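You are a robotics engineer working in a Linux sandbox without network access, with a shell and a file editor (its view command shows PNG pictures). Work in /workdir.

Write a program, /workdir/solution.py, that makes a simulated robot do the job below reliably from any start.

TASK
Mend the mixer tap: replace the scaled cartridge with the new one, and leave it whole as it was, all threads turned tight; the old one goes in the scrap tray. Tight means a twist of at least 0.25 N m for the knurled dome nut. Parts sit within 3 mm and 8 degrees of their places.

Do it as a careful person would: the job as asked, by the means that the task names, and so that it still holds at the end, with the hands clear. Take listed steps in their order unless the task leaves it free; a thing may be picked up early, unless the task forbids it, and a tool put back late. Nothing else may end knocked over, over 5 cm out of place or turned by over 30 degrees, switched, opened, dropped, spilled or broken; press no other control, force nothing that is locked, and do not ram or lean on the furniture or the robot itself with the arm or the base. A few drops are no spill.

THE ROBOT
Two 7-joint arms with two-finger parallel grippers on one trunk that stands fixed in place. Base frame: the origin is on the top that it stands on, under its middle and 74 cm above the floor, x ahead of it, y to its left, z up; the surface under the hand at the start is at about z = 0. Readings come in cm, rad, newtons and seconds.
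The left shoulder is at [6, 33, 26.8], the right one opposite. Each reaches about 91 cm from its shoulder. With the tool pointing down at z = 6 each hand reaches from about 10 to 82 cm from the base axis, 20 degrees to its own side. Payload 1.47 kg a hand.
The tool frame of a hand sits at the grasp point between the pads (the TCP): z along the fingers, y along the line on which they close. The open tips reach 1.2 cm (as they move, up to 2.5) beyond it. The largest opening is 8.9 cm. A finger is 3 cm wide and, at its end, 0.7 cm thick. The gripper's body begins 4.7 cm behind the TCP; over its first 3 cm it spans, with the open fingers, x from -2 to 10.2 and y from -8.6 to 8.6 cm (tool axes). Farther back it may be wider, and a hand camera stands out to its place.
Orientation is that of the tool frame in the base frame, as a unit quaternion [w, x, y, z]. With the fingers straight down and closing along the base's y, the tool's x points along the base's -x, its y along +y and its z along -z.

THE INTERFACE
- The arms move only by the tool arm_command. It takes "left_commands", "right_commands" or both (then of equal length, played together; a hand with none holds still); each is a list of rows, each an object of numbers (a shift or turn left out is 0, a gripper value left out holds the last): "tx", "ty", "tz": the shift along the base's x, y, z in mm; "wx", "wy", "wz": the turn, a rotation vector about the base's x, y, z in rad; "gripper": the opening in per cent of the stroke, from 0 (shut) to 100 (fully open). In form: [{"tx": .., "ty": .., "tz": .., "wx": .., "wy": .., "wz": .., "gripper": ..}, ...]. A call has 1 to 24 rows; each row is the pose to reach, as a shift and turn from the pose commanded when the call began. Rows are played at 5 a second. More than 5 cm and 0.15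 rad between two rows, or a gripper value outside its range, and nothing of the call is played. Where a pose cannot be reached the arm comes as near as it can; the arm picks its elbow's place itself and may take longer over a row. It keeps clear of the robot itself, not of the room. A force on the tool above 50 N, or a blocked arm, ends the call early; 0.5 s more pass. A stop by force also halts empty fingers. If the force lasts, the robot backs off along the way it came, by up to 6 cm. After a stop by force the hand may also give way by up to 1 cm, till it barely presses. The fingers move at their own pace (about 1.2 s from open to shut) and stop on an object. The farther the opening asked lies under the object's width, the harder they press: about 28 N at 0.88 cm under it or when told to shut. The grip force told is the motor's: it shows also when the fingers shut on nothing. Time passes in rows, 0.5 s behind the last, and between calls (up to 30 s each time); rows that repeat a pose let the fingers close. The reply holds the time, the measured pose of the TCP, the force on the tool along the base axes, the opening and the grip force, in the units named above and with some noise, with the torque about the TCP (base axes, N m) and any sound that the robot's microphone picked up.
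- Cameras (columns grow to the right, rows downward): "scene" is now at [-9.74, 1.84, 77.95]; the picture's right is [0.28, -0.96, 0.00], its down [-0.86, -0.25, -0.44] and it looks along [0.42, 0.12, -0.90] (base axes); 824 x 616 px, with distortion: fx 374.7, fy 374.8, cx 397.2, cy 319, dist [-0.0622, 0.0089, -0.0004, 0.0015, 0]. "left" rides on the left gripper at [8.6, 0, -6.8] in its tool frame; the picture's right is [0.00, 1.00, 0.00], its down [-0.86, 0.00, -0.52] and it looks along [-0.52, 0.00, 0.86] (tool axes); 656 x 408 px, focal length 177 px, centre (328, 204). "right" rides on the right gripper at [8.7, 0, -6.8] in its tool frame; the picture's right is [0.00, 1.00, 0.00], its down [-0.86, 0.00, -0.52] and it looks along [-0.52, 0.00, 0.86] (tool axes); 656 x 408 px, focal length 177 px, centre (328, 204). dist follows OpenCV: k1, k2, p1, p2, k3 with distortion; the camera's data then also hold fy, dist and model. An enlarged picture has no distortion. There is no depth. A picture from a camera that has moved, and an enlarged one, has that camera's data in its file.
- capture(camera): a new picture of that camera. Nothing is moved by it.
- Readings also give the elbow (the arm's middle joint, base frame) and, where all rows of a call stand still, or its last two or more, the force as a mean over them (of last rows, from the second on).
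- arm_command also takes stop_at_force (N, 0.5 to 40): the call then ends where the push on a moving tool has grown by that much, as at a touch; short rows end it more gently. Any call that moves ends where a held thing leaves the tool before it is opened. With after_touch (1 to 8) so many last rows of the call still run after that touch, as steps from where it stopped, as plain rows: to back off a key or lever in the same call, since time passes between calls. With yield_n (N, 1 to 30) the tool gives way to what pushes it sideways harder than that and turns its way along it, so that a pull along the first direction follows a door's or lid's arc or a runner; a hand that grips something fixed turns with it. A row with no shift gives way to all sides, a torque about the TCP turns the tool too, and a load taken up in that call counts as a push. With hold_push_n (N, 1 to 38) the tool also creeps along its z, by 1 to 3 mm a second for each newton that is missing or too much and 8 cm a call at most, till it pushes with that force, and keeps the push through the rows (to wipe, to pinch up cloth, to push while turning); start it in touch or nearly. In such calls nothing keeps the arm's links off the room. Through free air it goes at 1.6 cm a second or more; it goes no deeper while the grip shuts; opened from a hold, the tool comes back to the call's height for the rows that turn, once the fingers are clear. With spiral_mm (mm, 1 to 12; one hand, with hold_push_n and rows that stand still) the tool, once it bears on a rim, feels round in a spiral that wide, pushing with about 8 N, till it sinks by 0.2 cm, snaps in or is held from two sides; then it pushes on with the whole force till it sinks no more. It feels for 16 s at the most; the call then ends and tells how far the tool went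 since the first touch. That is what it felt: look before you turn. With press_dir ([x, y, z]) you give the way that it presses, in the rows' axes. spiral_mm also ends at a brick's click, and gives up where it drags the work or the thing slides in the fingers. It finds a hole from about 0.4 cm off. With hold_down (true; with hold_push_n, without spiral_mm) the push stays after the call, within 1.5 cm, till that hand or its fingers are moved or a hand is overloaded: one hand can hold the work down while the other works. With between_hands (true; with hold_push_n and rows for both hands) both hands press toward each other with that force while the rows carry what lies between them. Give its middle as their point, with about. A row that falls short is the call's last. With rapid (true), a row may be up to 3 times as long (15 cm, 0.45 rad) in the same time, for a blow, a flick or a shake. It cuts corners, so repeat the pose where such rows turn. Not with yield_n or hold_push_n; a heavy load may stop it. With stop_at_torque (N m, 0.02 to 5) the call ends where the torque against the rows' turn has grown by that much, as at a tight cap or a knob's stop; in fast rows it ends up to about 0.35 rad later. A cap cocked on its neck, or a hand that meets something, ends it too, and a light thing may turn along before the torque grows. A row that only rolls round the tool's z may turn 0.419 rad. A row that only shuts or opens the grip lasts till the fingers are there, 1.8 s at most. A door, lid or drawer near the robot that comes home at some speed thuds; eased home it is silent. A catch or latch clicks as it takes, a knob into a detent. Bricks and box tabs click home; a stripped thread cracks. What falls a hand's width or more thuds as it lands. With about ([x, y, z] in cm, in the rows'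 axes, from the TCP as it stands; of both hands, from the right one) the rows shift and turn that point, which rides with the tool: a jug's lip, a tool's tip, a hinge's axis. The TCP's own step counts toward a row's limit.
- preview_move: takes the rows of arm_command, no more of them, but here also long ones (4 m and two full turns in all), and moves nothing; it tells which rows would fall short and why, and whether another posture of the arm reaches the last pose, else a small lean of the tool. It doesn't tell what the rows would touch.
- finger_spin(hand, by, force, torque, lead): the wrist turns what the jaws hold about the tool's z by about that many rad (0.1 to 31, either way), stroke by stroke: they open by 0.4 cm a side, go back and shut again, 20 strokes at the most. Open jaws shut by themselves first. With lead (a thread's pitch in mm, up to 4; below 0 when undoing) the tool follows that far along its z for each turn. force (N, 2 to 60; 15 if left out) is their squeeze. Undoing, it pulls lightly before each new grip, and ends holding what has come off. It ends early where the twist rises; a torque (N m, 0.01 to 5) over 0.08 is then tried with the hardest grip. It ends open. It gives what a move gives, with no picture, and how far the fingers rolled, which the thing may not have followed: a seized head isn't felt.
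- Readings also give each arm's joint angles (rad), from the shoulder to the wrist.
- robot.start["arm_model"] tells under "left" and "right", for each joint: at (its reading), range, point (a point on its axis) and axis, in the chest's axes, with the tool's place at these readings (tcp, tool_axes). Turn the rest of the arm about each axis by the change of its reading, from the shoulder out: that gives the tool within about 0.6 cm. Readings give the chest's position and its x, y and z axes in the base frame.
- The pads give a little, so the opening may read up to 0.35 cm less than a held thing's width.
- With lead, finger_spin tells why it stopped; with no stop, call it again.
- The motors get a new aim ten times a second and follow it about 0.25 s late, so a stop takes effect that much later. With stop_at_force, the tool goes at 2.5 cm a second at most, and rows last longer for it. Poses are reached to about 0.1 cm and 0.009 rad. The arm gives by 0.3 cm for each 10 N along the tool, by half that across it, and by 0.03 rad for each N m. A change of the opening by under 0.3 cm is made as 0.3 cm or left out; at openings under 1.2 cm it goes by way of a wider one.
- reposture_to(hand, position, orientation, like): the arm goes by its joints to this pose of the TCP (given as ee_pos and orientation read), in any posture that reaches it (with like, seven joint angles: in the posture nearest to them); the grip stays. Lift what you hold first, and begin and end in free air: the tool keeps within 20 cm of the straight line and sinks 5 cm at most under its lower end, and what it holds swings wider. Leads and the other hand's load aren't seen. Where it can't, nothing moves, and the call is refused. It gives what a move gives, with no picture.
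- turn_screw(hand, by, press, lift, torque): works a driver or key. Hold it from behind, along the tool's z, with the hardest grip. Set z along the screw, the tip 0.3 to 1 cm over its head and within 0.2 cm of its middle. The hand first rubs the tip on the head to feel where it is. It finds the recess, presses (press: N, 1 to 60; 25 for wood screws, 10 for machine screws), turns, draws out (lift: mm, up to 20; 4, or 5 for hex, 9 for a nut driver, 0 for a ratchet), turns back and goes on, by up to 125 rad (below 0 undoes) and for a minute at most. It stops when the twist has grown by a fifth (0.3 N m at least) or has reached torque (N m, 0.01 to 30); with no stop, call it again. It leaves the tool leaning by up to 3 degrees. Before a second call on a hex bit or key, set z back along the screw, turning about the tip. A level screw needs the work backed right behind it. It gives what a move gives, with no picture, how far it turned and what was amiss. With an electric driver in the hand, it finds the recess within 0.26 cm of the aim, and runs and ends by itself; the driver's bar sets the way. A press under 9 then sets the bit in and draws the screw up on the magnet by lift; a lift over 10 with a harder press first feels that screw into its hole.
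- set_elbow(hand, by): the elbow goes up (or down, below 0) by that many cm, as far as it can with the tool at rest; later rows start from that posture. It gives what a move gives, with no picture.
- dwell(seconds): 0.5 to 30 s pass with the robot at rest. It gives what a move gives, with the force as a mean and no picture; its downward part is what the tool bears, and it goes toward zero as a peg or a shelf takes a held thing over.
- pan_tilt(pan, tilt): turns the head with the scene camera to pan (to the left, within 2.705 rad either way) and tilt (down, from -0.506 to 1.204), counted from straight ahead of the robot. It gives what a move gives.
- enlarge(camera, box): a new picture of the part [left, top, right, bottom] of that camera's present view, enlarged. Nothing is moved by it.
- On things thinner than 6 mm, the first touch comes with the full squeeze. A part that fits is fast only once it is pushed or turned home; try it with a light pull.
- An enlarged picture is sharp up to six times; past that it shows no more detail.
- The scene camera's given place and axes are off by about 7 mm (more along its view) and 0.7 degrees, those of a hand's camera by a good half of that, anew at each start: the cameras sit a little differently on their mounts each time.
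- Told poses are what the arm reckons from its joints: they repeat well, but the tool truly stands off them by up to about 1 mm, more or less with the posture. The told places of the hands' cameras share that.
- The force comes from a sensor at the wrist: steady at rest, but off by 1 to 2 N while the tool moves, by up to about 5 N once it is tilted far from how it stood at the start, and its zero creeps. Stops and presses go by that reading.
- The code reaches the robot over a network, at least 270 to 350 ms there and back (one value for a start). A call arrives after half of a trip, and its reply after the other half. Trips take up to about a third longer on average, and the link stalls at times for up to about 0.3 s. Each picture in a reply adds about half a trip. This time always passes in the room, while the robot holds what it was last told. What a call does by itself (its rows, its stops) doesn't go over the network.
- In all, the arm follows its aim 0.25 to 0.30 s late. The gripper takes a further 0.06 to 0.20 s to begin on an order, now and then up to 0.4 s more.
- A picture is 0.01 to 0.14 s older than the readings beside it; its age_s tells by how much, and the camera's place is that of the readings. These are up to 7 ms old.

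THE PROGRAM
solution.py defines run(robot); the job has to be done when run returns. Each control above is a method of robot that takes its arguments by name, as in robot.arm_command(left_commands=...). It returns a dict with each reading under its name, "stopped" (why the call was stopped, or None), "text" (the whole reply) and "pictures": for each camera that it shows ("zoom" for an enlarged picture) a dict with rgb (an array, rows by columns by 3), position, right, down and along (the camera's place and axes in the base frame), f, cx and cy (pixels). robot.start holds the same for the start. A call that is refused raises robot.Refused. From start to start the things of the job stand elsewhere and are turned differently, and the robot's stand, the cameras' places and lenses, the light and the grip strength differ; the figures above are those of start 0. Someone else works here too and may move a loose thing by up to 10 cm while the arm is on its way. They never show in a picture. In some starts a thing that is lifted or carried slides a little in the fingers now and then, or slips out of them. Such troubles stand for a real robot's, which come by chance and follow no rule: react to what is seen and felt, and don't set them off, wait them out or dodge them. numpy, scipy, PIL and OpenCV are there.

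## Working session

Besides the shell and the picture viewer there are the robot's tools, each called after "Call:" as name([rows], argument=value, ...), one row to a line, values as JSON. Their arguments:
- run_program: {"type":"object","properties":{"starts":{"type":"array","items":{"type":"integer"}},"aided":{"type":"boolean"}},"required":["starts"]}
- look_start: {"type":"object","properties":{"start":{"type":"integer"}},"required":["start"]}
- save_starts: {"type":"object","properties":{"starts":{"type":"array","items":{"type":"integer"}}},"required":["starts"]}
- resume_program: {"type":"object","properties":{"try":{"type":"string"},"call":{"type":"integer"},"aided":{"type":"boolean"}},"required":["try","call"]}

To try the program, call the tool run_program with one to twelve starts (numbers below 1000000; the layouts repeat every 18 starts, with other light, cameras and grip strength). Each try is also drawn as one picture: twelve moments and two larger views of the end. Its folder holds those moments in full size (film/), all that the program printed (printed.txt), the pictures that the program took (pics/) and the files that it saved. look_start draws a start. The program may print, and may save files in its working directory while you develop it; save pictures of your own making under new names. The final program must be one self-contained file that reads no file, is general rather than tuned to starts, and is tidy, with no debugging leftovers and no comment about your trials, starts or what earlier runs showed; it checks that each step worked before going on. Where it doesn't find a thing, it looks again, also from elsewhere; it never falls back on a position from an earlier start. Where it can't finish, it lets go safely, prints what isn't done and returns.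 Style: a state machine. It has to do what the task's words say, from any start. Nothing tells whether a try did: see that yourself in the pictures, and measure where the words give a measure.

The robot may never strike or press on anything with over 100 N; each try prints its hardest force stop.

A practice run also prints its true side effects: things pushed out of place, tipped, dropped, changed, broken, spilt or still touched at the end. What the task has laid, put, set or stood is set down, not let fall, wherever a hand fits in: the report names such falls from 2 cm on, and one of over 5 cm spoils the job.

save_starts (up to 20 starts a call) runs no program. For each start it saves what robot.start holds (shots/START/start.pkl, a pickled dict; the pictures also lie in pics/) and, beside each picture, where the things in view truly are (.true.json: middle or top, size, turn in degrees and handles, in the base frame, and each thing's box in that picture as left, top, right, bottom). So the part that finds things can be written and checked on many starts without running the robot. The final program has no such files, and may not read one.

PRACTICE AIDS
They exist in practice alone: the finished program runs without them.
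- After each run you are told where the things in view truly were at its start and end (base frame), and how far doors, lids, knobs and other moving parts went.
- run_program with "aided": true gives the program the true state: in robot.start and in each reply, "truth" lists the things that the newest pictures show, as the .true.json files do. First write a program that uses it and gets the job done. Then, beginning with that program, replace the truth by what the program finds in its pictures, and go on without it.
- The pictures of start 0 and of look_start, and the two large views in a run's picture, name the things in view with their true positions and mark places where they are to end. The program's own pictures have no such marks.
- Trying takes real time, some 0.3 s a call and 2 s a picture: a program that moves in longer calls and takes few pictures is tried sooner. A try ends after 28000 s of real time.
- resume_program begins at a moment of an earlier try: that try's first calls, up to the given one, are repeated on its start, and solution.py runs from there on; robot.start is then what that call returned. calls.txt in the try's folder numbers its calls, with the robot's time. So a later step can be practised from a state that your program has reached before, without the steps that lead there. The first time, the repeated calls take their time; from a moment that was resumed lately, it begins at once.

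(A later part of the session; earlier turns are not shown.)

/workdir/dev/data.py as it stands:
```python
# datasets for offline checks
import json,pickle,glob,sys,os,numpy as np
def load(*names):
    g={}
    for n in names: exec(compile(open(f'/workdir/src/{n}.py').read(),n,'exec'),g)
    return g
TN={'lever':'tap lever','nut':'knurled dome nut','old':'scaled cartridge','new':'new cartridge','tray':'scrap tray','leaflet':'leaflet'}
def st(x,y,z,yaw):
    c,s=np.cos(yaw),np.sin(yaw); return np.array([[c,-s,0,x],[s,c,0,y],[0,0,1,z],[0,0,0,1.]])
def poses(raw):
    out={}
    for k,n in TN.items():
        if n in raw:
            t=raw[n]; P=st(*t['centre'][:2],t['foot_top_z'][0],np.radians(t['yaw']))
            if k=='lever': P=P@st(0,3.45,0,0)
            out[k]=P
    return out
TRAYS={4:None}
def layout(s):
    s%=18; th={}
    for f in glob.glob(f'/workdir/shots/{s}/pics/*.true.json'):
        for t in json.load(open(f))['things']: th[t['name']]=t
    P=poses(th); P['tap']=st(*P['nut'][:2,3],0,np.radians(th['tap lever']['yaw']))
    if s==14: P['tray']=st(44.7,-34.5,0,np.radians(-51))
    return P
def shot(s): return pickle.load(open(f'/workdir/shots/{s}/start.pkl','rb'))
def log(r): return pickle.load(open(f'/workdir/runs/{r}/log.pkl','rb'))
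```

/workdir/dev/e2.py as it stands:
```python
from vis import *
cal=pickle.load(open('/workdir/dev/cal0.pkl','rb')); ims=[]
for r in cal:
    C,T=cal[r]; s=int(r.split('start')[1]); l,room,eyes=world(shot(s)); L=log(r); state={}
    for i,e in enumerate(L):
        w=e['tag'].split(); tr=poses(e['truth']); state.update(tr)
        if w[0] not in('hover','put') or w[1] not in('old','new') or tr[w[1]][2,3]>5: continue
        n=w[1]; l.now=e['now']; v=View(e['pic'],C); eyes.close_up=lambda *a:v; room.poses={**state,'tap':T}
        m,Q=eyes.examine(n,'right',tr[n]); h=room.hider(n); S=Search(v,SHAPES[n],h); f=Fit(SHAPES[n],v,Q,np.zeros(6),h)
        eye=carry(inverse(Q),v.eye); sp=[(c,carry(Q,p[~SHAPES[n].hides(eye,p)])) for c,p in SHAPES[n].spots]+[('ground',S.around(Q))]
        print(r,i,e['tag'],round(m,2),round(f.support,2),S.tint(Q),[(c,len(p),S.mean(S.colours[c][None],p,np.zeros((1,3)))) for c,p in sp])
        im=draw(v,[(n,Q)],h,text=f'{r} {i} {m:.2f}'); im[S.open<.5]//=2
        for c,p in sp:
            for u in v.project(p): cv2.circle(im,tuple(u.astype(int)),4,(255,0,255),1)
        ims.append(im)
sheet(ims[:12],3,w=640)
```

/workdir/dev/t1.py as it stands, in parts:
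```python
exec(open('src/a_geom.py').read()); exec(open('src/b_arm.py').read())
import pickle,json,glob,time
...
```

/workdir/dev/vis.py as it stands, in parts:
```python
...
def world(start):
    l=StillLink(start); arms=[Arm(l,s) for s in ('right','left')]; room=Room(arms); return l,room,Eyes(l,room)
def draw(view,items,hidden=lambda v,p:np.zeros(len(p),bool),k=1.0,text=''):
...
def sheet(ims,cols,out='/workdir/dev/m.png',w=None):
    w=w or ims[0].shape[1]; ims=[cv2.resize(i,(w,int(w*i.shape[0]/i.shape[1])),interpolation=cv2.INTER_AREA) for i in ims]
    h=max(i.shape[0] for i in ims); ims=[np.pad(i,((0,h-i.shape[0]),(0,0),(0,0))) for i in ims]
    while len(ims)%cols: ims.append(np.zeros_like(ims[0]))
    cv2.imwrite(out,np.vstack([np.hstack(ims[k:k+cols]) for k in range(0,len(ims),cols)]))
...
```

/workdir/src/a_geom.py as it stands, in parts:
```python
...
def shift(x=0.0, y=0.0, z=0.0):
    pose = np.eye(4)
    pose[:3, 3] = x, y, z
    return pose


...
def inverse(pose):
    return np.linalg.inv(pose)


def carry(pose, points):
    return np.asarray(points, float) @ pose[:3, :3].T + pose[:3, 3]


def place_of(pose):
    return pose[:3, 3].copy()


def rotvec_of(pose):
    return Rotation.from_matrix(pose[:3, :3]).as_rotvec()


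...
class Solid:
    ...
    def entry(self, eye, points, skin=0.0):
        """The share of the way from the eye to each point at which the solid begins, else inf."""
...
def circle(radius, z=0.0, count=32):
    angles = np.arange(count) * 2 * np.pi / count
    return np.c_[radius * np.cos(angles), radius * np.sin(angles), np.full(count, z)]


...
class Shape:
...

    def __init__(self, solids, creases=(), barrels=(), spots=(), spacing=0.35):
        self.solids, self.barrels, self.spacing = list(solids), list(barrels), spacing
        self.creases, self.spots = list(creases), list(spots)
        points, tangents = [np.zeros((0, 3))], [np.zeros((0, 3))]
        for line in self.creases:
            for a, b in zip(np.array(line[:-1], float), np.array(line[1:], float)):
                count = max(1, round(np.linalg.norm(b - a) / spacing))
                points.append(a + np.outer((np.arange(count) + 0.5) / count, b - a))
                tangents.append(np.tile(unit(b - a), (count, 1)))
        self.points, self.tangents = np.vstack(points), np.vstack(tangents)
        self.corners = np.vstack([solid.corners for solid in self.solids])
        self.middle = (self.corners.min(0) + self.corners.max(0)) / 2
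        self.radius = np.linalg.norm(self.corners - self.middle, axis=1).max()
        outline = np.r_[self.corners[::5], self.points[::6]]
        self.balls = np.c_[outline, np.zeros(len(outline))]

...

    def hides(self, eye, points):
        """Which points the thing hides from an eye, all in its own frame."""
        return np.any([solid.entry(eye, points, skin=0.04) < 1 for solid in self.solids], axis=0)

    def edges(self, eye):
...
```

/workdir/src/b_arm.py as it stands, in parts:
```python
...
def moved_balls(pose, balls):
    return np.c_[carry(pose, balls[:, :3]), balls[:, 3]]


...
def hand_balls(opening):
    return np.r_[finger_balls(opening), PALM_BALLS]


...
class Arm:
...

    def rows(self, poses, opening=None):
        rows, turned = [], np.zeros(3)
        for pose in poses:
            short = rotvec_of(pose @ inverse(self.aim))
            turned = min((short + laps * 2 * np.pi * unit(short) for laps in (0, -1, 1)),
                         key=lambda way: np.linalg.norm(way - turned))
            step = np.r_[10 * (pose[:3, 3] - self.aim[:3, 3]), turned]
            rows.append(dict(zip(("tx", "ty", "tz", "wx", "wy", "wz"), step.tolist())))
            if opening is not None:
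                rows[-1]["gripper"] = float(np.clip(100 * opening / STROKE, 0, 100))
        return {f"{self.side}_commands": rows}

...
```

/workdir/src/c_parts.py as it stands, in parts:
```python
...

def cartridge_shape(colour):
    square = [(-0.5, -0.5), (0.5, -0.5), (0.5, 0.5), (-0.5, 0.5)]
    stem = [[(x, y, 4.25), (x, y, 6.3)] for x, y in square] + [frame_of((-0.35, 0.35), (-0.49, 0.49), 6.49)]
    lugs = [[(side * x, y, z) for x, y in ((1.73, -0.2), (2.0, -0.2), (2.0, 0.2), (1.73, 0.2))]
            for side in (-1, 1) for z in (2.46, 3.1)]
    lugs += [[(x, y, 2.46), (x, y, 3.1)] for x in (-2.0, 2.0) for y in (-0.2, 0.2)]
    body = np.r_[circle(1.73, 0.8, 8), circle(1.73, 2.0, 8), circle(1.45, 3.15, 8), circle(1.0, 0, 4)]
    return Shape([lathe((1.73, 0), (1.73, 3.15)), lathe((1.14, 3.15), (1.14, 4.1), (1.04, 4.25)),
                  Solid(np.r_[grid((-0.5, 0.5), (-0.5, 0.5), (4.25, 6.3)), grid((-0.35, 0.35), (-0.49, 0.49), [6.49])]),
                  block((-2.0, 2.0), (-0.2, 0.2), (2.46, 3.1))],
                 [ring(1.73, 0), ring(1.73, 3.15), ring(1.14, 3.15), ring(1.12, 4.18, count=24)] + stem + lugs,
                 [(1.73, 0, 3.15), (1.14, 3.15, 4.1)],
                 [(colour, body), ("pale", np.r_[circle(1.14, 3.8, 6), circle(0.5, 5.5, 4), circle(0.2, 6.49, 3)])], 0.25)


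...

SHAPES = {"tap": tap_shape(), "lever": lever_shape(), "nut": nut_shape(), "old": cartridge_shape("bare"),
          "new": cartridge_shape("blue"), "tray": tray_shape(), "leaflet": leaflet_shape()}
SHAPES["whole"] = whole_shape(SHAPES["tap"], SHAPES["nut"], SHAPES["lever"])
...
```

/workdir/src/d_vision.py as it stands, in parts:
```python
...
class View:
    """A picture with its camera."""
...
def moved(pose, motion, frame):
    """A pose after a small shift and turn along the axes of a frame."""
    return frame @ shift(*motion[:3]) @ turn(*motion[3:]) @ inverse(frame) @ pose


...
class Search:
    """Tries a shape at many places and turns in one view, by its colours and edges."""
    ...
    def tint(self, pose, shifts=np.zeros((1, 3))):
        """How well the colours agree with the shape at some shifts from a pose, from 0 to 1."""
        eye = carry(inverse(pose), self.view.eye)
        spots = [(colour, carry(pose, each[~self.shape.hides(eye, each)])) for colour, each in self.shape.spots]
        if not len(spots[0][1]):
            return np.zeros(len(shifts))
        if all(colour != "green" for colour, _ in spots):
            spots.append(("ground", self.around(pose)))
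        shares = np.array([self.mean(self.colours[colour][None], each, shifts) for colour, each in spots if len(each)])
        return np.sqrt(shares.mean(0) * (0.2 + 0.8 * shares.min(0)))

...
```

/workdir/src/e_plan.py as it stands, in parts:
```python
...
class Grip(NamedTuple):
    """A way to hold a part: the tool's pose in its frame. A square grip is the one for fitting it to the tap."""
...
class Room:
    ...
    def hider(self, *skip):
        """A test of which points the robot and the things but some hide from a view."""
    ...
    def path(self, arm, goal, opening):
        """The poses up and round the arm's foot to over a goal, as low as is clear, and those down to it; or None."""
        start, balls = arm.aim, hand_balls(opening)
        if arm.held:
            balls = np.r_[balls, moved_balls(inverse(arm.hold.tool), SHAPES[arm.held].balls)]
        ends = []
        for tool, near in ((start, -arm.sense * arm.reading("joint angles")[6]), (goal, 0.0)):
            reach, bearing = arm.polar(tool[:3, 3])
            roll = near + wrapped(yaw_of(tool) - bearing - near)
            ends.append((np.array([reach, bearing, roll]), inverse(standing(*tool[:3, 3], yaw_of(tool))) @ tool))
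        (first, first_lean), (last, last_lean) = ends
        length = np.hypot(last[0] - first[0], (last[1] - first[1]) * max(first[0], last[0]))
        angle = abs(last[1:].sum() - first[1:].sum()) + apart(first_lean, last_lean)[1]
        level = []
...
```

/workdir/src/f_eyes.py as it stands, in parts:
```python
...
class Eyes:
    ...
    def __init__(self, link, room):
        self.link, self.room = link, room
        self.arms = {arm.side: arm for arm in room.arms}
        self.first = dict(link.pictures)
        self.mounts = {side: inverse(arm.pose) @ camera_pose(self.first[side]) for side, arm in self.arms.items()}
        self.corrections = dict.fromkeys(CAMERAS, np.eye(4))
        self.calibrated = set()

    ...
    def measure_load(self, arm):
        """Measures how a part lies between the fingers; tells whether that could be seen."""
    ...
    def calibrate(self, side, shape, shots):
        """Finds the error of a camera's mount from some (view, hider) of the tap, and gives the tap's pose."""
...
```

View /workdir/dev/m.png

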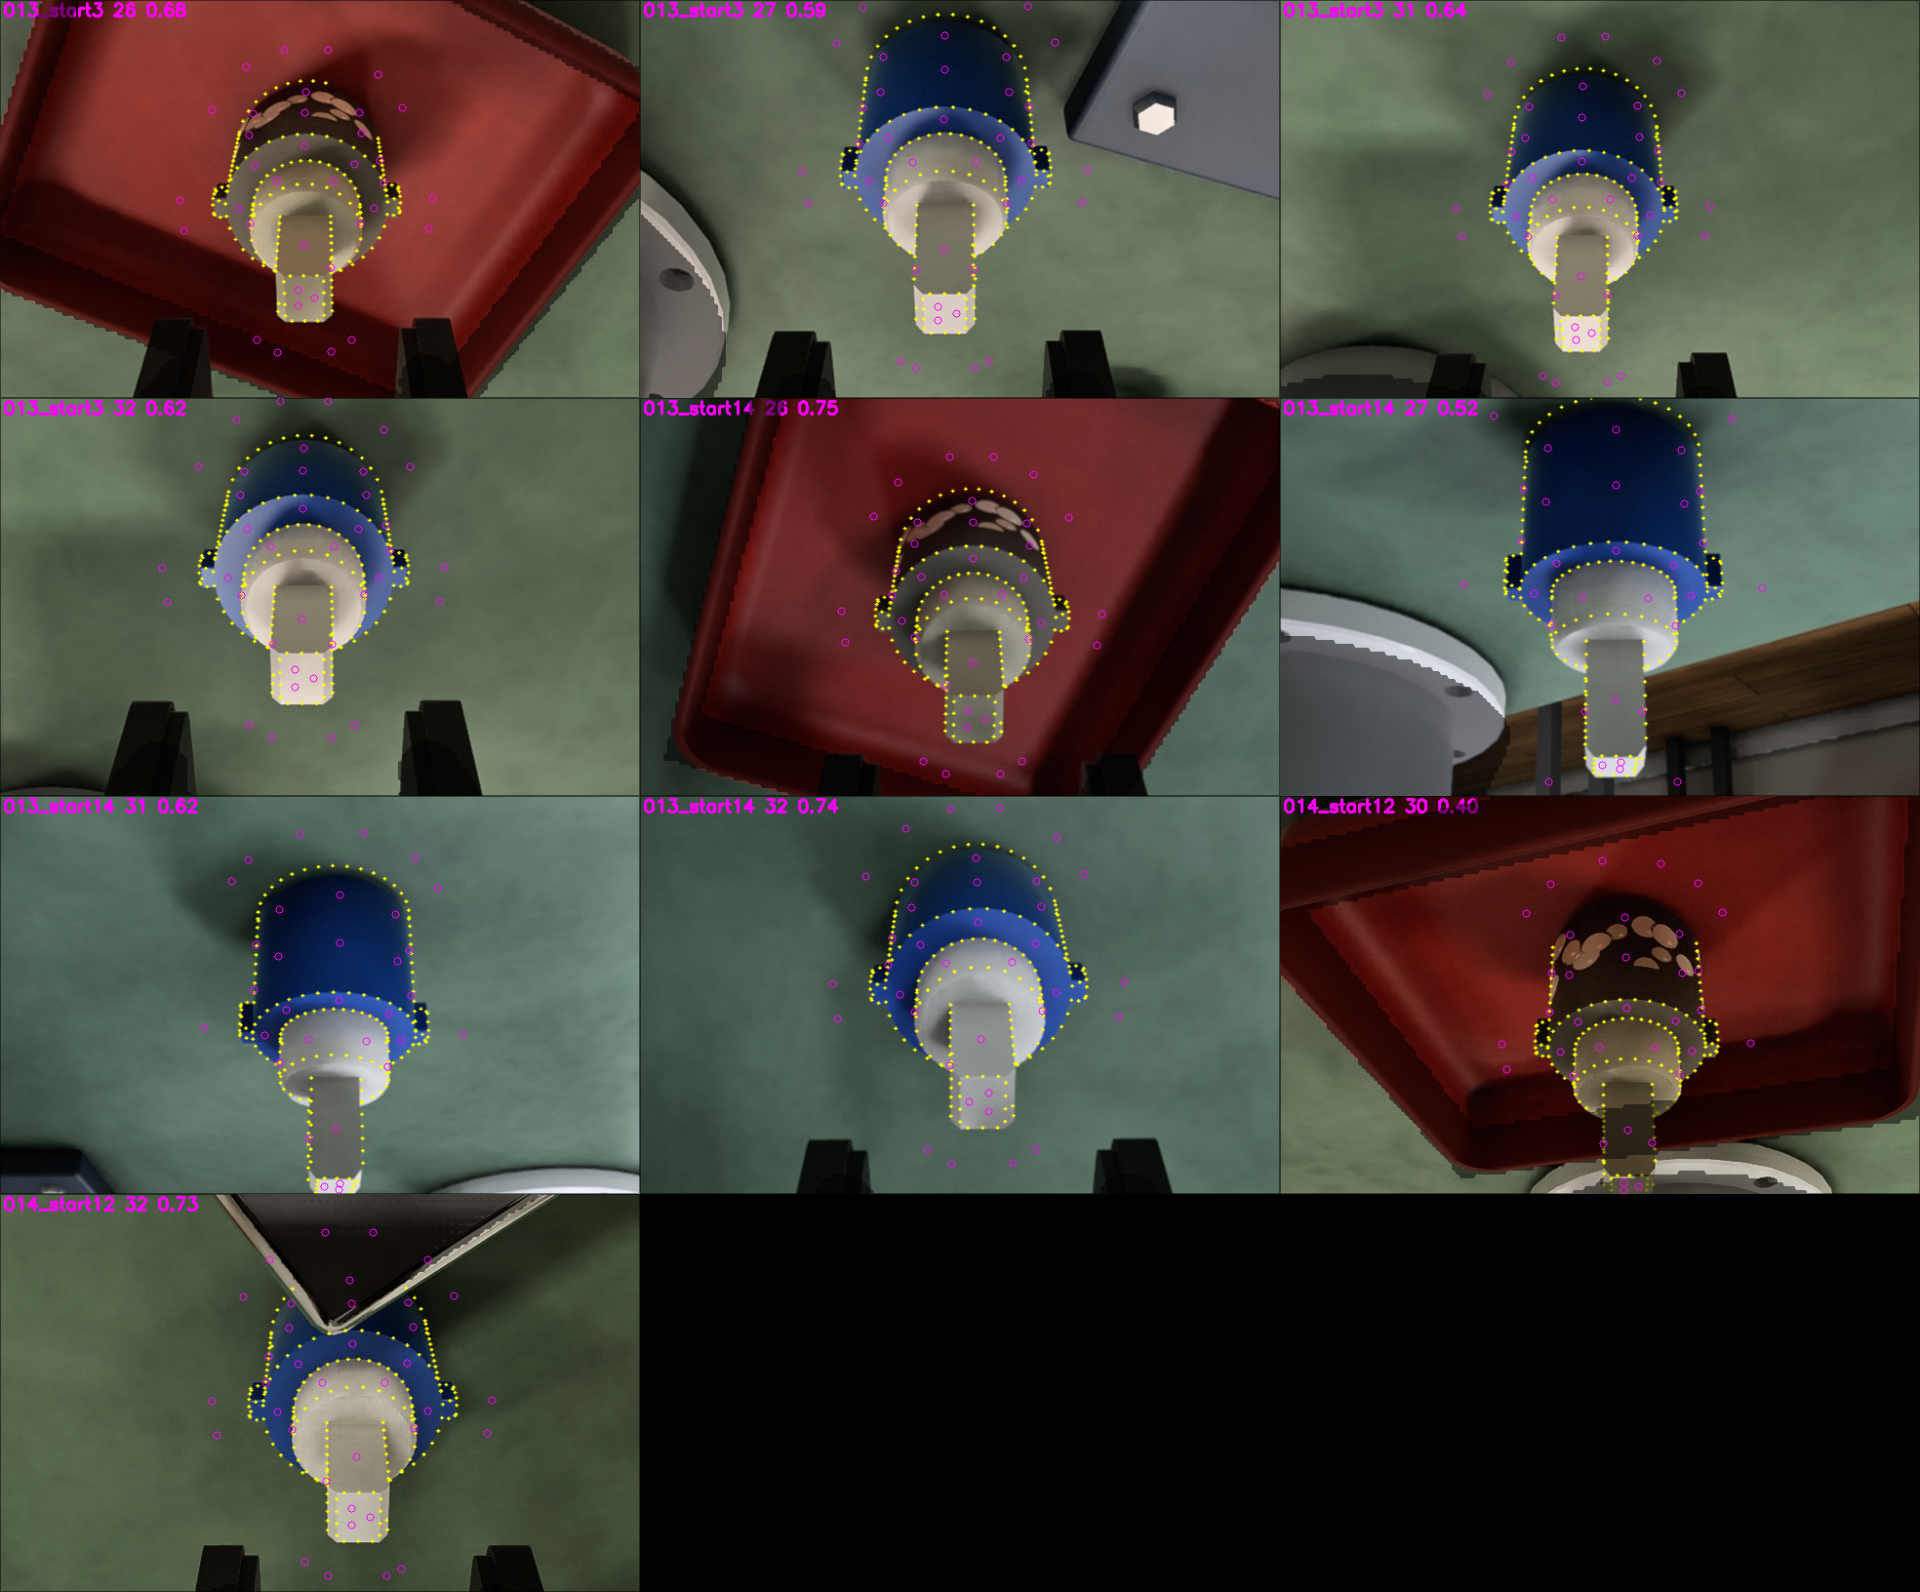

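```bash
cd /workdir && python - <<'E'
p='src/a_geom.py'; s=open(p).read()
s=s.replace('''    def __init__(self, solids, creases=(), barrels=(), spots=(), spacing=0.35):
        self.solids, self.barrels, self.spacing = list(solids), list(barrels), spacing
        self.creases, self.spots = list(creases), list(spots)
''','''    def __init__(self, solids, creases=(), barrels=(), spots=(), spacing=0.35, spot_depth=0.0):
        self.solids, self.barrels, self.spacing = list(solids), list(barrels), spacing
        self.creases, self.spots, self.spot_depth = list(creases), list(spots), spot_depth
''')
s=s.replace('''    def hides(self, eye, points):
        """Which points the thing hides from an eye, all in its own frame."""
        return np.any([solid.entry(eye, points, skin=0.04) < 1 for solid in self.solids], axis=0)
''','''    def hides(self, eye, points, depth=0.0):
        """Which points the thing hides from an eye, all in its own frame, if it is clear to some depth."""
        return np.any([solid.entry(eye, points, skin=0.04 + depth) < 1 for solid in self.solids], axis=0)

    def seen_spots(self, eye):
        return [(colour, points[~self.hides(eye, points, self.spot_depth)]) for colour, points in self.spots]
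''')
open(p,'w').write(s)
p='src/d_vision.py'; s=open(p).read()
s=s.replace("for colour, each in self.shape.spots]\n        if not","for colour, each in self.shape.seen_spots(eye)]\n        if not").replace("carry(pose, each[~self.shape.hides(eye, each)]))","carry(pose, each))")
open(p,'w').write(s)
p='src/c_parts.py'; s=open(p).read()
s=s.replace("def cartridge_shape(colour):","def cartridge_shape(body_colour, stem_colour):")
s=s.replace("    body = np.r_[circle(1.73, 0.8, 8), circle(1.73, 2.0, 8), circle(1.45, 3.15, 8), circle(1.0, 0, 4)]\n",
"    body = np.r_[circle(1.45, 0.8, 10), circle(1.45, 1.8, 10), circle(1.45, 2.9, 8), circle(1.0, 0.28, 4)]\n    top = np.r_[circle(0.86, 3.8, 6), circle(0.22, 5.5, 4), circle(0.1, 6.2, 3)]\n")
s=s.replace('''                 [(1.73, 0, 3.15), (1.14, 3.15, 4.1)],
                 [(colour, body), ("pale", np.r_[circle(1.14, 3.8, 6), circle(0.5, 5.5, 4), circle(0.2, 6.49, 3)])], 0.25)''',
'''                 [(1.73, 0, 3.15), (1.14, 3.15, 4.1)], [(body_colour, body), (stem_colour, top)],
                 spacing=0.25, spot_depth=0.28)''')
s=s.replace('''"old": cartridge_shape("bare"),
          "new": cartridge_shape("blue"), "tray"''','''"old": cartridge_shape("bare", "bare"),
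          "new": cartridge_shape("blue", "pale"), "tray"''')
open(p,'w').write(s)
p='src/b_arm.py'; s=open(p).read()
s=s.replace('''    def rows(self, poses, opening=None):''','''    def end_balls(self, opening):
        """The hand and its load in the tool frame."""
        load = [moved_balls(inverse(self.hold.tool), SHAPES[self.held].balls)] if self.held else []
        return np.vstack([hand_balls(opening), *load])

    def rows(self, poses, opening=None):''')
open(p,'w').write(s)
p='src/e_plan.py'; s=open(p).read()
s=s.replace('''        start, balls = arm.aim, hand_balls(opening)
        if arm.held:
            balls = np.r_[balls, moved_balls(inverse(arm.hold.tool), SHAPES[arm.held].balls)]
        ends = []''','''        start, balls, ends = arm.aim, arm.end_balls(opening), []''')
open(p,'w').write(s)
E
sed -i 's/sp=\[(c,carry(Q,p\[~SHAPES\[n\].hides(eye,p)\])) for c,p in SHAPES\[n\].spots\]/sp=[(c,carry(Q,p)) for c,p in SHAPES[n].seen_spots(eye)]/' dev/e2.py; cd dev; python e2.py; python e1.py 013_start14 014_start5 014_start10 | cut -c1-150
```

```text
013_start3 26 put old 0.85 0.85 [1.] [('bare', 19, array([1.], dtype=float32)), ('bare', 10, array([1.], dtype=float32)), ('ground', 14, array([1.], dtype=float32))]
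013_start3 27 hover new 0.7 0.86 [0.82] [('blue', 19, array([0.73], dtype=float32)), ('pale', 10, array([0.91], dtype=float32)), ('ground', 14, array([0.95], dtype=float32))]
013_start3 31 put new 0.75 0.88 [0.85] [('blue', 19, array([0.73], dtype=float32)), ('pale', 10, array([1.], dtype=float32)), ('ground', 14, array([1.], dtype=float32))]
013_start3 32 hover new 0.71 0.9 [0.78] [('blue', 19, array([0.63], dtype=float32)), ('pale', 10, array([1.], dtype=float32)), ('ground', 14, array([1.], dtype=float32))]
013_start14 26 put old 0.85 0.86 [0.99] [('bare', 19, array([1.], dtype=float32)), ('bare', 10, array([1.], dtype=float32)), ('ground', 14, array([0.99], dtype=float32))]
013_start14 27 hover new 0.57 0.81 [0.7] [('blue', 19, array([0.89], dtype=float32)), ('pale', 10, array([0.68], dtype=float32)), ('ground', 14, array([0.6], dtype=float32))]
013_start14 31 put new 0.62 0.78 [0.8] [('blue', 19, array([0.89], dtype=float32)), ('pale', 10, array([0.7], dtype=float32)), ('ground', 14, array([0.94], dtype=float32))]
013_start14 32 hover new 0.82 0.88 [0.93] [('blue', 19, array([0.89], dtype=float32)), ('pale', 10, array([1.], dtype=float32)), ('ground', 14, array([0.97], dtype=float32))]
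014_start12 30 put old 0.8 0.8 [1.] [('bare', 19, array([1.], dtype=float32)), ('bare', 10, array([1.], dtype=float32)), ('ground', 14, array([1.], dtype=float32))]
014_start12 32 hover new 0.83 0.9 [0.93] [('blue', 19, array([0.87], dtype=float32)), ('pale', 10, array([1.], dtype=float32)), ('ground', 14, array([1.], dtype=float32))]
013_start14 tap err [-0.04  0.03 -0.  ][0. 0. 0.] C [-0.25 -0.21  0.54] [-0.34 -0.06  0.04] old [-0.23 -0.09  0.56] [-0.01 -0.16  0.15] 0.6
   9 hover lever 0.91 [ 0.    0.09 -0.03][0. 0. 0.] 0.4s  wrong:
   10 gripped lever True [ 0.02  0.02 -0.08][-0. -0.  0.] vs nominal [0.04 0.02 0.04] 0.1s
   11 lifted lever True [ 0.    0.04 -0.08][ 0. -0.  0.] vs nominal [0.04 0.02 0.04] 0.1s
   12 carried lever True [-0.08  0.   -0.13][-0.  0.  0.] vs nominal [0.04 0.02 0.05] 0.1s
   13 put lever 0.67 [0.01 0.13 0.01][-0.  0.  0.] 0.5s  wrong: nut 0.16 old 0.21 new 0.09
   14 hover nut 0.87 [-0.05  0.03  0.03][-0.  0.  0.] 0.2s  wrong: lever 0.27
   15 gripped nut True [ 0.02 -0.   -0.01][ 0. -0. -0.] vs nominal [0.02 0.01 0.03] 0.1s
   17 lifted nut True [-0.07  0.03 -0.07][ 0. -0. -5.] vs nominal [0.15 0.02 0.05] 0.1s
   18 carried nut True [-0.02 -0.08 -0.12][ 0.  0. -5.] vs nominal [0.08 0.01 0.08] 0.1s
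   19 put nut 0.86 [ 0.02  0.11 -0.  ][0. 0. 0.] 0.3s  wrong: lever 0.17 old 0.23 new 0.10
   20 hover old 0.73 [-0.07  0.01 -0.14][-0. -0. -0.] 0.6s  wrong: lever 0.05 nut 0.25
   21 gripped old True [-0.07  0.02 -0.09][-0. -0.  0.] vs nominal [0.06 0.   0.05] 0.1s
   22 lifted old True [ 0.01  0.03 -0.07][0. 0. 0.] vs nominal [0.05 0.   0.04] 0.1s
   25 carried old True [-0.04  0.01 -0.07][ 0. -0.  0.] vs nominal [0.06 0.02 0.05] 0.1s
   26 put old 0.85 [-0.03  0.11  0.01][-0.  0. -1.] 0.5s  wrong: lever 0.37 nut 0.22 new 0.30
   27 hover new 0.57 [-0.03  0.06 -0.05][ 0. -0.  2.] 0.5s  wrong: lever 0.34 nut 0.17 old 0.61
   28 gripped new True [-0.04 -0.03 -0.12][ 1.  0. -0.] vs nominal [0.01 0.02 0.19] 0.1s
   29 lifted new True [-0.04 -0.05 -0.09][ 3. -0. -0.] vs nominal [-0.11  0.02  0.23] 0.1s
   30 carried new True [-0.1  -0.   -0.05][ 5.  0. -0.] vs nominal [-0.25  0.02  0.26] 0.1s
   31 put new 0.61 [-0.02  0.07 -0.05][ 0. -0.  3.] 0.5s  wrong: lever 0.29 nut 0.24 old 0.73
   32 hover new 0.82 [-0.01  0.02 -0.  ][ 0. -0.  0.] 0.5s  wrong: lever 0.31 nut 0.23 old 0.86
   33 gripped new True [ 0.02 -0.05 -0.1 ][-0.  0. -0.] vs nominal [0.11 0.02 0.14] 0.1s
   34 lifted new True [-0.08 -0.02 -0.12][ 2.  0. -0.] vs nominal [-0.04  0.03  0.11] 0.1s
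   35 over new True [ 0.   -0.07 -0.16][-1. -0. -0.] vs nominal [0.15 0.02 0.16] 0.1s
   37 mounted new 0.74 [0.04 0.02 0.07][1. 1. 1.] 0.6s  wrong: lever 0.07 nut 0.32
   38 hover nut 0.09 [0.13 1.6  0.02][-0. -0.  2.] 0.3s  wrong: lever 0.10 old 0.12 new 0.11
014_start5 tap err [ 0.02 -0.04 -0.  ][ 0.  0. -0.] C [ 0.13 -0.05  0.11] [-0.41 -0.57 -0.37] old [0.06 0.04 0.11] [-0.11 -0.39 -0.51] 0.7
   10 hover lever 0.87 [0.02 0.01 0.03][-0. -0. -0.] 0.4s  wrong:
   11 gripped lever True [-0.03  0.03 -0.02][-0. -0. -1.] vs nominal [ 0.03 -0.01  0.03] 0.1s
   12 lifted lever True [-0.06 -0.1  -0.01][-0.  0. -1.] vs nominal [ 0.02 -0.01  0.03] 0.1s
   13 carried lever True [ 0.   -0.04 -0.04][-0.  0. -0.] vs nominal [ 0.02 -0.01  0.03] 0.1s
   15 put lever 0.69 [ 0.06 -0.06 -0.04][-0. -0. -0.] 0.4s  wrong: nut 0.19 old 0.26 new 0.11
   17 hover nut 0.84 [ 0.04 -0.04 -0.01][-0.  0. -0.] 0.1s  wrong: lever 0.17
   18 gripped nut True [-0.01 -0.01 -0.01][-0.  0.  0.] vs nominal [ 0.02 -0.02  0.03] 0.1s
   20 lifted nut True [-0.   -0.04  0.04][-0.  0. -4.] vs nominal [ 0.01 -0.01  0.03] 0.1s
014_start10 tap err [ 0.   -0.07  0.  ][ 0.  0. -0.] C [-0.28  0.14  0.7 ] [-0.09  0.03  0.34] old [-0.31  0.19  0.76] [0.08 0.15 0.05] 0.6
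   10 hover lever 0.94 [ 0.   -0.02  0.03][-0. -0. -0.] 0.4s  wrong:
   11 gripped lever True [-0.07 -0.05  0.01][ 0. -0. -0.] vs nominal [-0.   -0.    0.01] 0.1s
   12 lifted lever True [-0.04 -0.09  0.05][ 0. -0. -0.] vs nominal [-0.01 -0.    0.01] 0.1s
   13 carried lever True [-0.02 -0.06 -0.06][ 0.  0. -0.] vs nominal [-0.01 -0.    0.01] 0.1s
   15 put lever 0.93 [-0.   -0.14 -0.04][ 0. -0.  0.] 0.4s  wrong: nut 0.23 old 0.26 new 0.12
   17 hover nut 0.86 [ 0.01 -0.06  0.  ][-0. -0. -0.] 0.2s  wrong: lever 0.20
   18 gripped nut True [-0.06 -0.06  0.02][-0.  0.  0.] vs nominal [-0.01 -0.    0.01] 0.1s
   20 lifted nut True [-0.02 -0.03 -0.  ][-0. -0. -4.] vs nominal [-0.03 -0.   -0.02] 0.1s
   21 carried nut True [-0.08 -0.03  0.  ][-0.  0. -5.] vs nominal [-0.03 -0.   -0.03] 0.1s
   23 put nut 0.96 [-0.02 -0.05  0.05][-0.  0. -4.] 0.4s  wrong: lever 0.19 old 0.21 new 0.08
   25 hover old 0.76 [ 0.02 -0.06 -0.06][ 0. -0. -1.] 0.6s  wrong: lever 0.08 nut 0.23
   26 gripped old True [-0.01 -0.03  0.03][-0.  0. -0.] vs nominal [-0.   -0.    0.01] 0.1s
   27 lifted old False [-0.07  0.05  3.21][ 0.  0. -0.] vs nominal [0. 0. 0.] 0.1s
```

```bash
cd /workdir && grep -h "inhand.*new" runs/013_start14/printed.txt runs/014_start12/printed.txt | cut -c1-200; python - <<'E'
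import sys; sys.path.insert(0,'dev')
from vis import *
cal=pickle.load(open('/workdir/dev/cal0.pkl','rb')); ims=[]
for r,idx in (('013_start14',(28,30,33,34,35)),('014_start12',(34,))):
    C,T=cal[r]; s=int(r.split('start')[1]); l,room,eyes=world(shot(s)); L=log(r); arm=room.arms[0]
    room.poses={'tap':T}; shots=[]
    for e in L:
        if e['tag'].startswith('tap'): l.now=e['now']; shots.append((View(e['pic']),room.hider('tap')))
    eyes.calibrate('right',SHAPES['whole'],shots); K=eyes.corrections['right']
    for i in idx:
        e=L[i]; l.now=e['now']; v=View(e['pic'],K); eyes.close_up=lambda *a:v; arm.held='new'; arm.hold=Grip(e['grip'],0); eyes.measure_load(arm)
        tool=v.told@inverse(eyes.mounts['right']); d=inverse(e['grip'])@arm.hold.tool
        print(r,i,place_of(d),np.degrees(rotvec_of(d)),e['truth']['new cartridge'])
        ims.append(draw(v,[('new',tool@inverse(arm.hold.tool))],room.hider('new'),text=f'{r} {i}'))
sheet(ims,3,w=640)
E
```

```text
    inhand gripped new d(tool) [-0.   -0.    0.05] tilt 0 dyaw 0 w 0.99  
    inhand lifted new d(tool) [-0.   -0.02  0.05] tilt 0 dyaw 0 w 0.99  
    inhand carried new d(tool) [ 0.   -0.05  0.04] tilt 0 dyaw 0 w 0.99  
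    inhand gripped new d(tool) [ 0.05 -0.    0.05] tilt 0 dyaw 0 w 0.99  
    inhand lifted new d(tool) [ 0.13 -0.05 -0.01] tilt 0 dyaw 0 w 0.99  
    inhand over new d(tool) [ 0.05 -0.02 -0.  ] tilt 0 dyaw 0 w 0.99  
    inhand seated new d(tool) [0.04 0.02 0.05] tilt 1 dyaw 0 w 0.99  
    inhand gripped new d(tool) [-0.   -0.03  0.03] tilt 0 dyaw 0 w 1.0  
    inhand lifted new d(tool) [-0.03  0.01 -0.04] tilt 0 dyaw 0 w 1.0  
    inhand over new d(tool) [ 0.01 -0.01 -0.02] tilt 0 dyaw 0 w 1.0  
    inhand seated new d(tool) [-0.09 -0.08  0.02] tilt 0 dyaw 0 w 1.0  
013_start14 28 [-0.06 -0.02 -0.16] [ 0.03  0.48 -0.  ] {'name': 'new cartridge', 'centre': [18.5, -40.4, 3.3], 'size': [4.0, 3.5, 6.5], 'yaw': 101.0, 'tilt': 0, 'foot_top_z': [0.0, 6.5]}
013_start14 30 [-0.25 -0.02 -0.  ] [-0.04  4.52  0.  ] {'name': 'new cartridge', 'centre': [28.9, -41.5, 6.8], 'size': [4.0, 3.5, 6.5], 'yaw': 45.0, 'tilt': 0, 'foot_top_z': [3.5, 10.0]}
013_start14 33 [-0.08 -0.02 -0.14] [ 0.04 -0.19  0.  ] {'name': 'new cartridge', 'centre': [28.9, -41.5, 3.3], 'size': [4.0, 3.5, 6.5], 'yaw': 45.0, 'tilt': 0, 'foot_top_z': [0.0, 6.5]}
013_start14 34 [-0.25 -0.03 -0.11] [ 0.06  2.4  -0.  ] {'name': 'new cartridge', 'centre': [29.0, -41.5, 6.2], 'size': [4.0, 3.5, 6.5], 'yaw': 45.0, 'tilt': 0, 'foot_top_z': [3.0, 9.5]}
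013_start14 35 [-0.15 -0.02 -0.12] [0.04 0.9  0.  ] {'name': 'new cartridge', 'centre': [27.0, -15.5, 15.1], 'size': [4.0, 3.5, 6.5], 'yaw': 45.0, 'tilt': 0, 'foot_top_z': [11.9, 18.4]}
014_start12 34 [-0.01 -0.01 -0.01] [ 0.    0.01 -0.  ] {'name': 'new cartridge', 'centre': [27.8, -19.1, 6.2], 'size': [4.0, 3.5, 6.5], 'yaw': 55.0, 'tilt': 0, 'foot_top_z': [3.0, 9.5]}
```

View /workdir/dev/m.png

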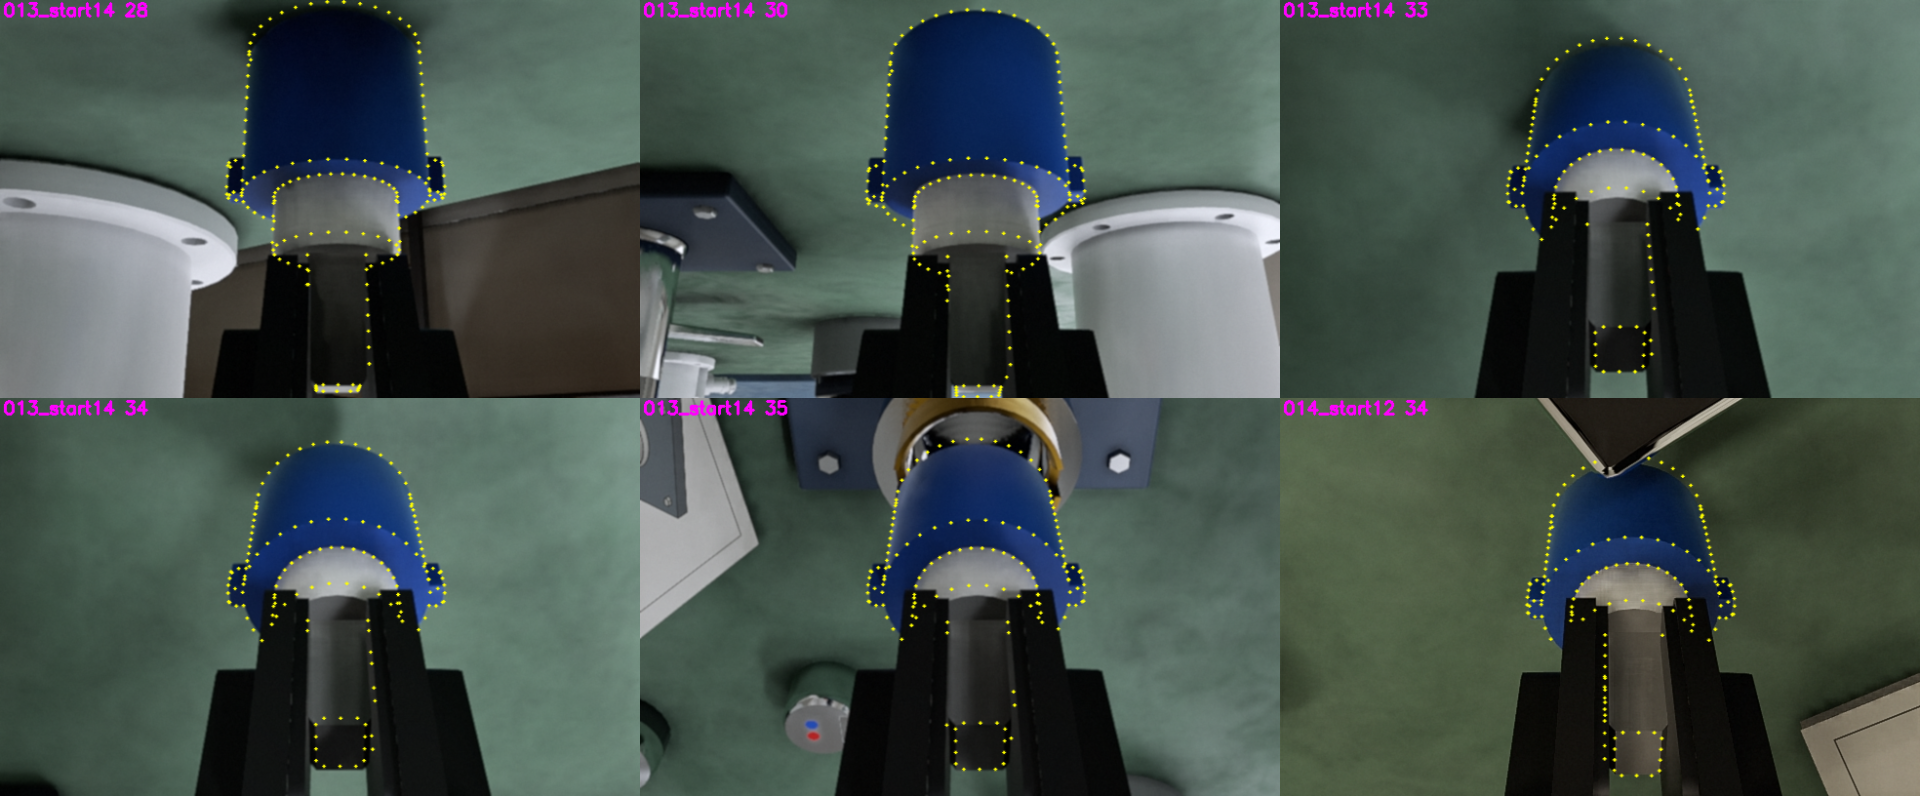

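```bash
cd /workdir && cat > dev/e3.py <<'E'
from vis import *
cal=pickle.load(open('/workdir/dev/cal0.pkl','rb')); ims=[]
for r in cal:
    C,T=cal[r]; s=int(r.split('start')[1]); l,room,eyes=world(shot(s)); L=log(r); arm=room.arms[0]
    room.poses={'tap':T}; shots=[]
    for e in L:
        if e['tag'].startswith('tap'): l.now=e['now']; shots.append((View(e['pic']),room.hider('tap')))
    eyes.calibrate('right',SHAPES['whole'],shots); K=eyes.corrections['right']
    for i,e in enumerate(L):
        w=e['tag'].split()
        if w[0] not in('over','carried'): continue
        n=w[1]; l.now=e['now']; v=View(e['pic'],K); tool=v.told@inverse(eyes.mounts['right']); P=tool@inverse(e['grip']); h=room.hider(n); o=''; fr=tool@shift(z=1.3)
        tw=.03*(n=='lever')
        for mo in ((0,0,0,0,0,0),(0,0,.3,0,0,0),(.15,0,0,0,0,0),(0,0,0,0,.05,0),(0,0,0,0,.1,0)):
            Q=moved(P,np.array(mo,float),fr); o+=' |'
            for sp in ((.04,.02,.04,0,.005,tw),(.04,.02,.4,0,.005,tw),(.25,.04,.25,.01,.08,tw)):
                f=Fit(SHAPES[n],v,Q,sp,h,fr); Q=f.pose; o+=f' {f.support:.2f}'
        print(r[4:].ljust(8),e['tag'].ljust(14),o)
E
cd dev; python e3.py
```

```text
start3   carried lever   | 0.97 0.97 0.98 | 0.86 0.96 0.98 | 0.95 0.97 0.98 | 0.84 0.92 0.97 | 0.59 0.77 0.96
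start3   carried nut     | 0.85 0.85 0.86 | 0.40 0.85 0.86 | 0.84 0.84 0.86 | 0.70 0.70 0.86 | 0.54 0.54 0.85
start3   carried old     | 0.75 0.75 0.75 | 0.70 0.79 0.76 | 0.74 0.74 0.75 | 0.68 0.68 0.75 | 0.61 0.62 0.76
start3   carried new     | 0.74 0.75 0.77 | 0.70 0.75 0.78 | 0.75 0.75 0.76 | 0.72 0.73 0.76 | 0.64 0.63 0.76
start3   over new        | 0.77 0.75 0.75 | 0.70 0.76 0.74 | 0.73 0.74 0.76 | 0.67 0.71 0.73 | 0.65 0.65 0.71
start3   over nut        | 0.85 0.85 0.85 | 0.65 0.83 0.85 | 0.85 0.85 0.85 | 0.59 0.59 0.86 | 0.48 0.53 0.85
start14  carried lever   | 0.97 0.97 0.97 | 0.80 0.96 0.97 | 0.96 0.97 0.97 | 0.86 0.91 0.97 | 0.49 0.72 0.98
start14  carried nut     | 0.87 0.88 0.89 | 0.72 0.82 0.89 | 0.89 0.89 0.89 | 0.53 0.63 0.89 | 0.45 0.64 0.89
start14  carried old     | 0.73 0.73 0.78 | 0.69 0.75 0.73 | 0.71 0.72 0.75 | 0.63 0.65 0.74 | 0.58 0.60 0.75
start14  carried new     | 0.60 0.73 0.75 | 0.73 0.72 0.74 | 0.73 0.72 0.74 | 0.66 0.69 0.75 | 0.54 0.65 0.72
start14  over new        | 0.53 0.72 0.71 | 0.69 0.74 0.71 | 0.70 0.71 0.71 | 0.68 0.69 0.72 | 0.65 0.65 0.72
start5   carried lever   | 0.95 0.97 0.98 | 0.87 0.98 0.98 | 0.94 0.94 0.98 | 0.85 0.91 0.98 | 0.54 0.74 0.98
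start10  carried lever   | 0.96 0.96 0.96 | 0.39 0.96 0.96 | 0.90 0.93 0.96 | 0.90 0.90 0.96 | 0.70 0.72 0.96
start10  carried nut     | 0.85 0.85 0.85 | 0.22 0.85 0.85 | 0.65 0.84 0.85 | 0.72 0.71 0.85 | 0.55 0.56 0.85
start12  carried lever   | 0.98 0.99 0.99 | 0.43 0.98 0.98 | 0.95 0.95 0.99 | 0.95 0.93 0.98 | 0.75 0.80 0.98
start12  carried nut     | 0.85 0.85 0.84 | 0.29 0.85 0.84 | 0.85 0.87 0.84 | 0.74 0.74 0.85 | 0.54 0.59 0.84
start12  carried old     | 0.68 0.69 0.68 | 0.39 0.69 0.69 | 0.63 0.68 0.68 | 0.64 0.64 0.68 | 0.50 0.50 0.68
start12  over new        | 0.72 0.74 0.77 | 0.54 0.74 0.74 | 0.71 0.73 0.73 | 0.66 0.67 0.77 | 0.61 0.61 0.76
start12  over nut        | 0.85 0.85 0.84 | 0.27 0.84 0.85 | 0.84 0.84 0.84 | 0.64 0.64 0.85 | 0.49 0.55 0.84
start12  over lever      | 0.96 0.97 0.98 | 0.41 0.97 0.96 | 0.92 0.94 0.98 | 0.92 0.90 0.98 | 0.73 0.73 0.97
```

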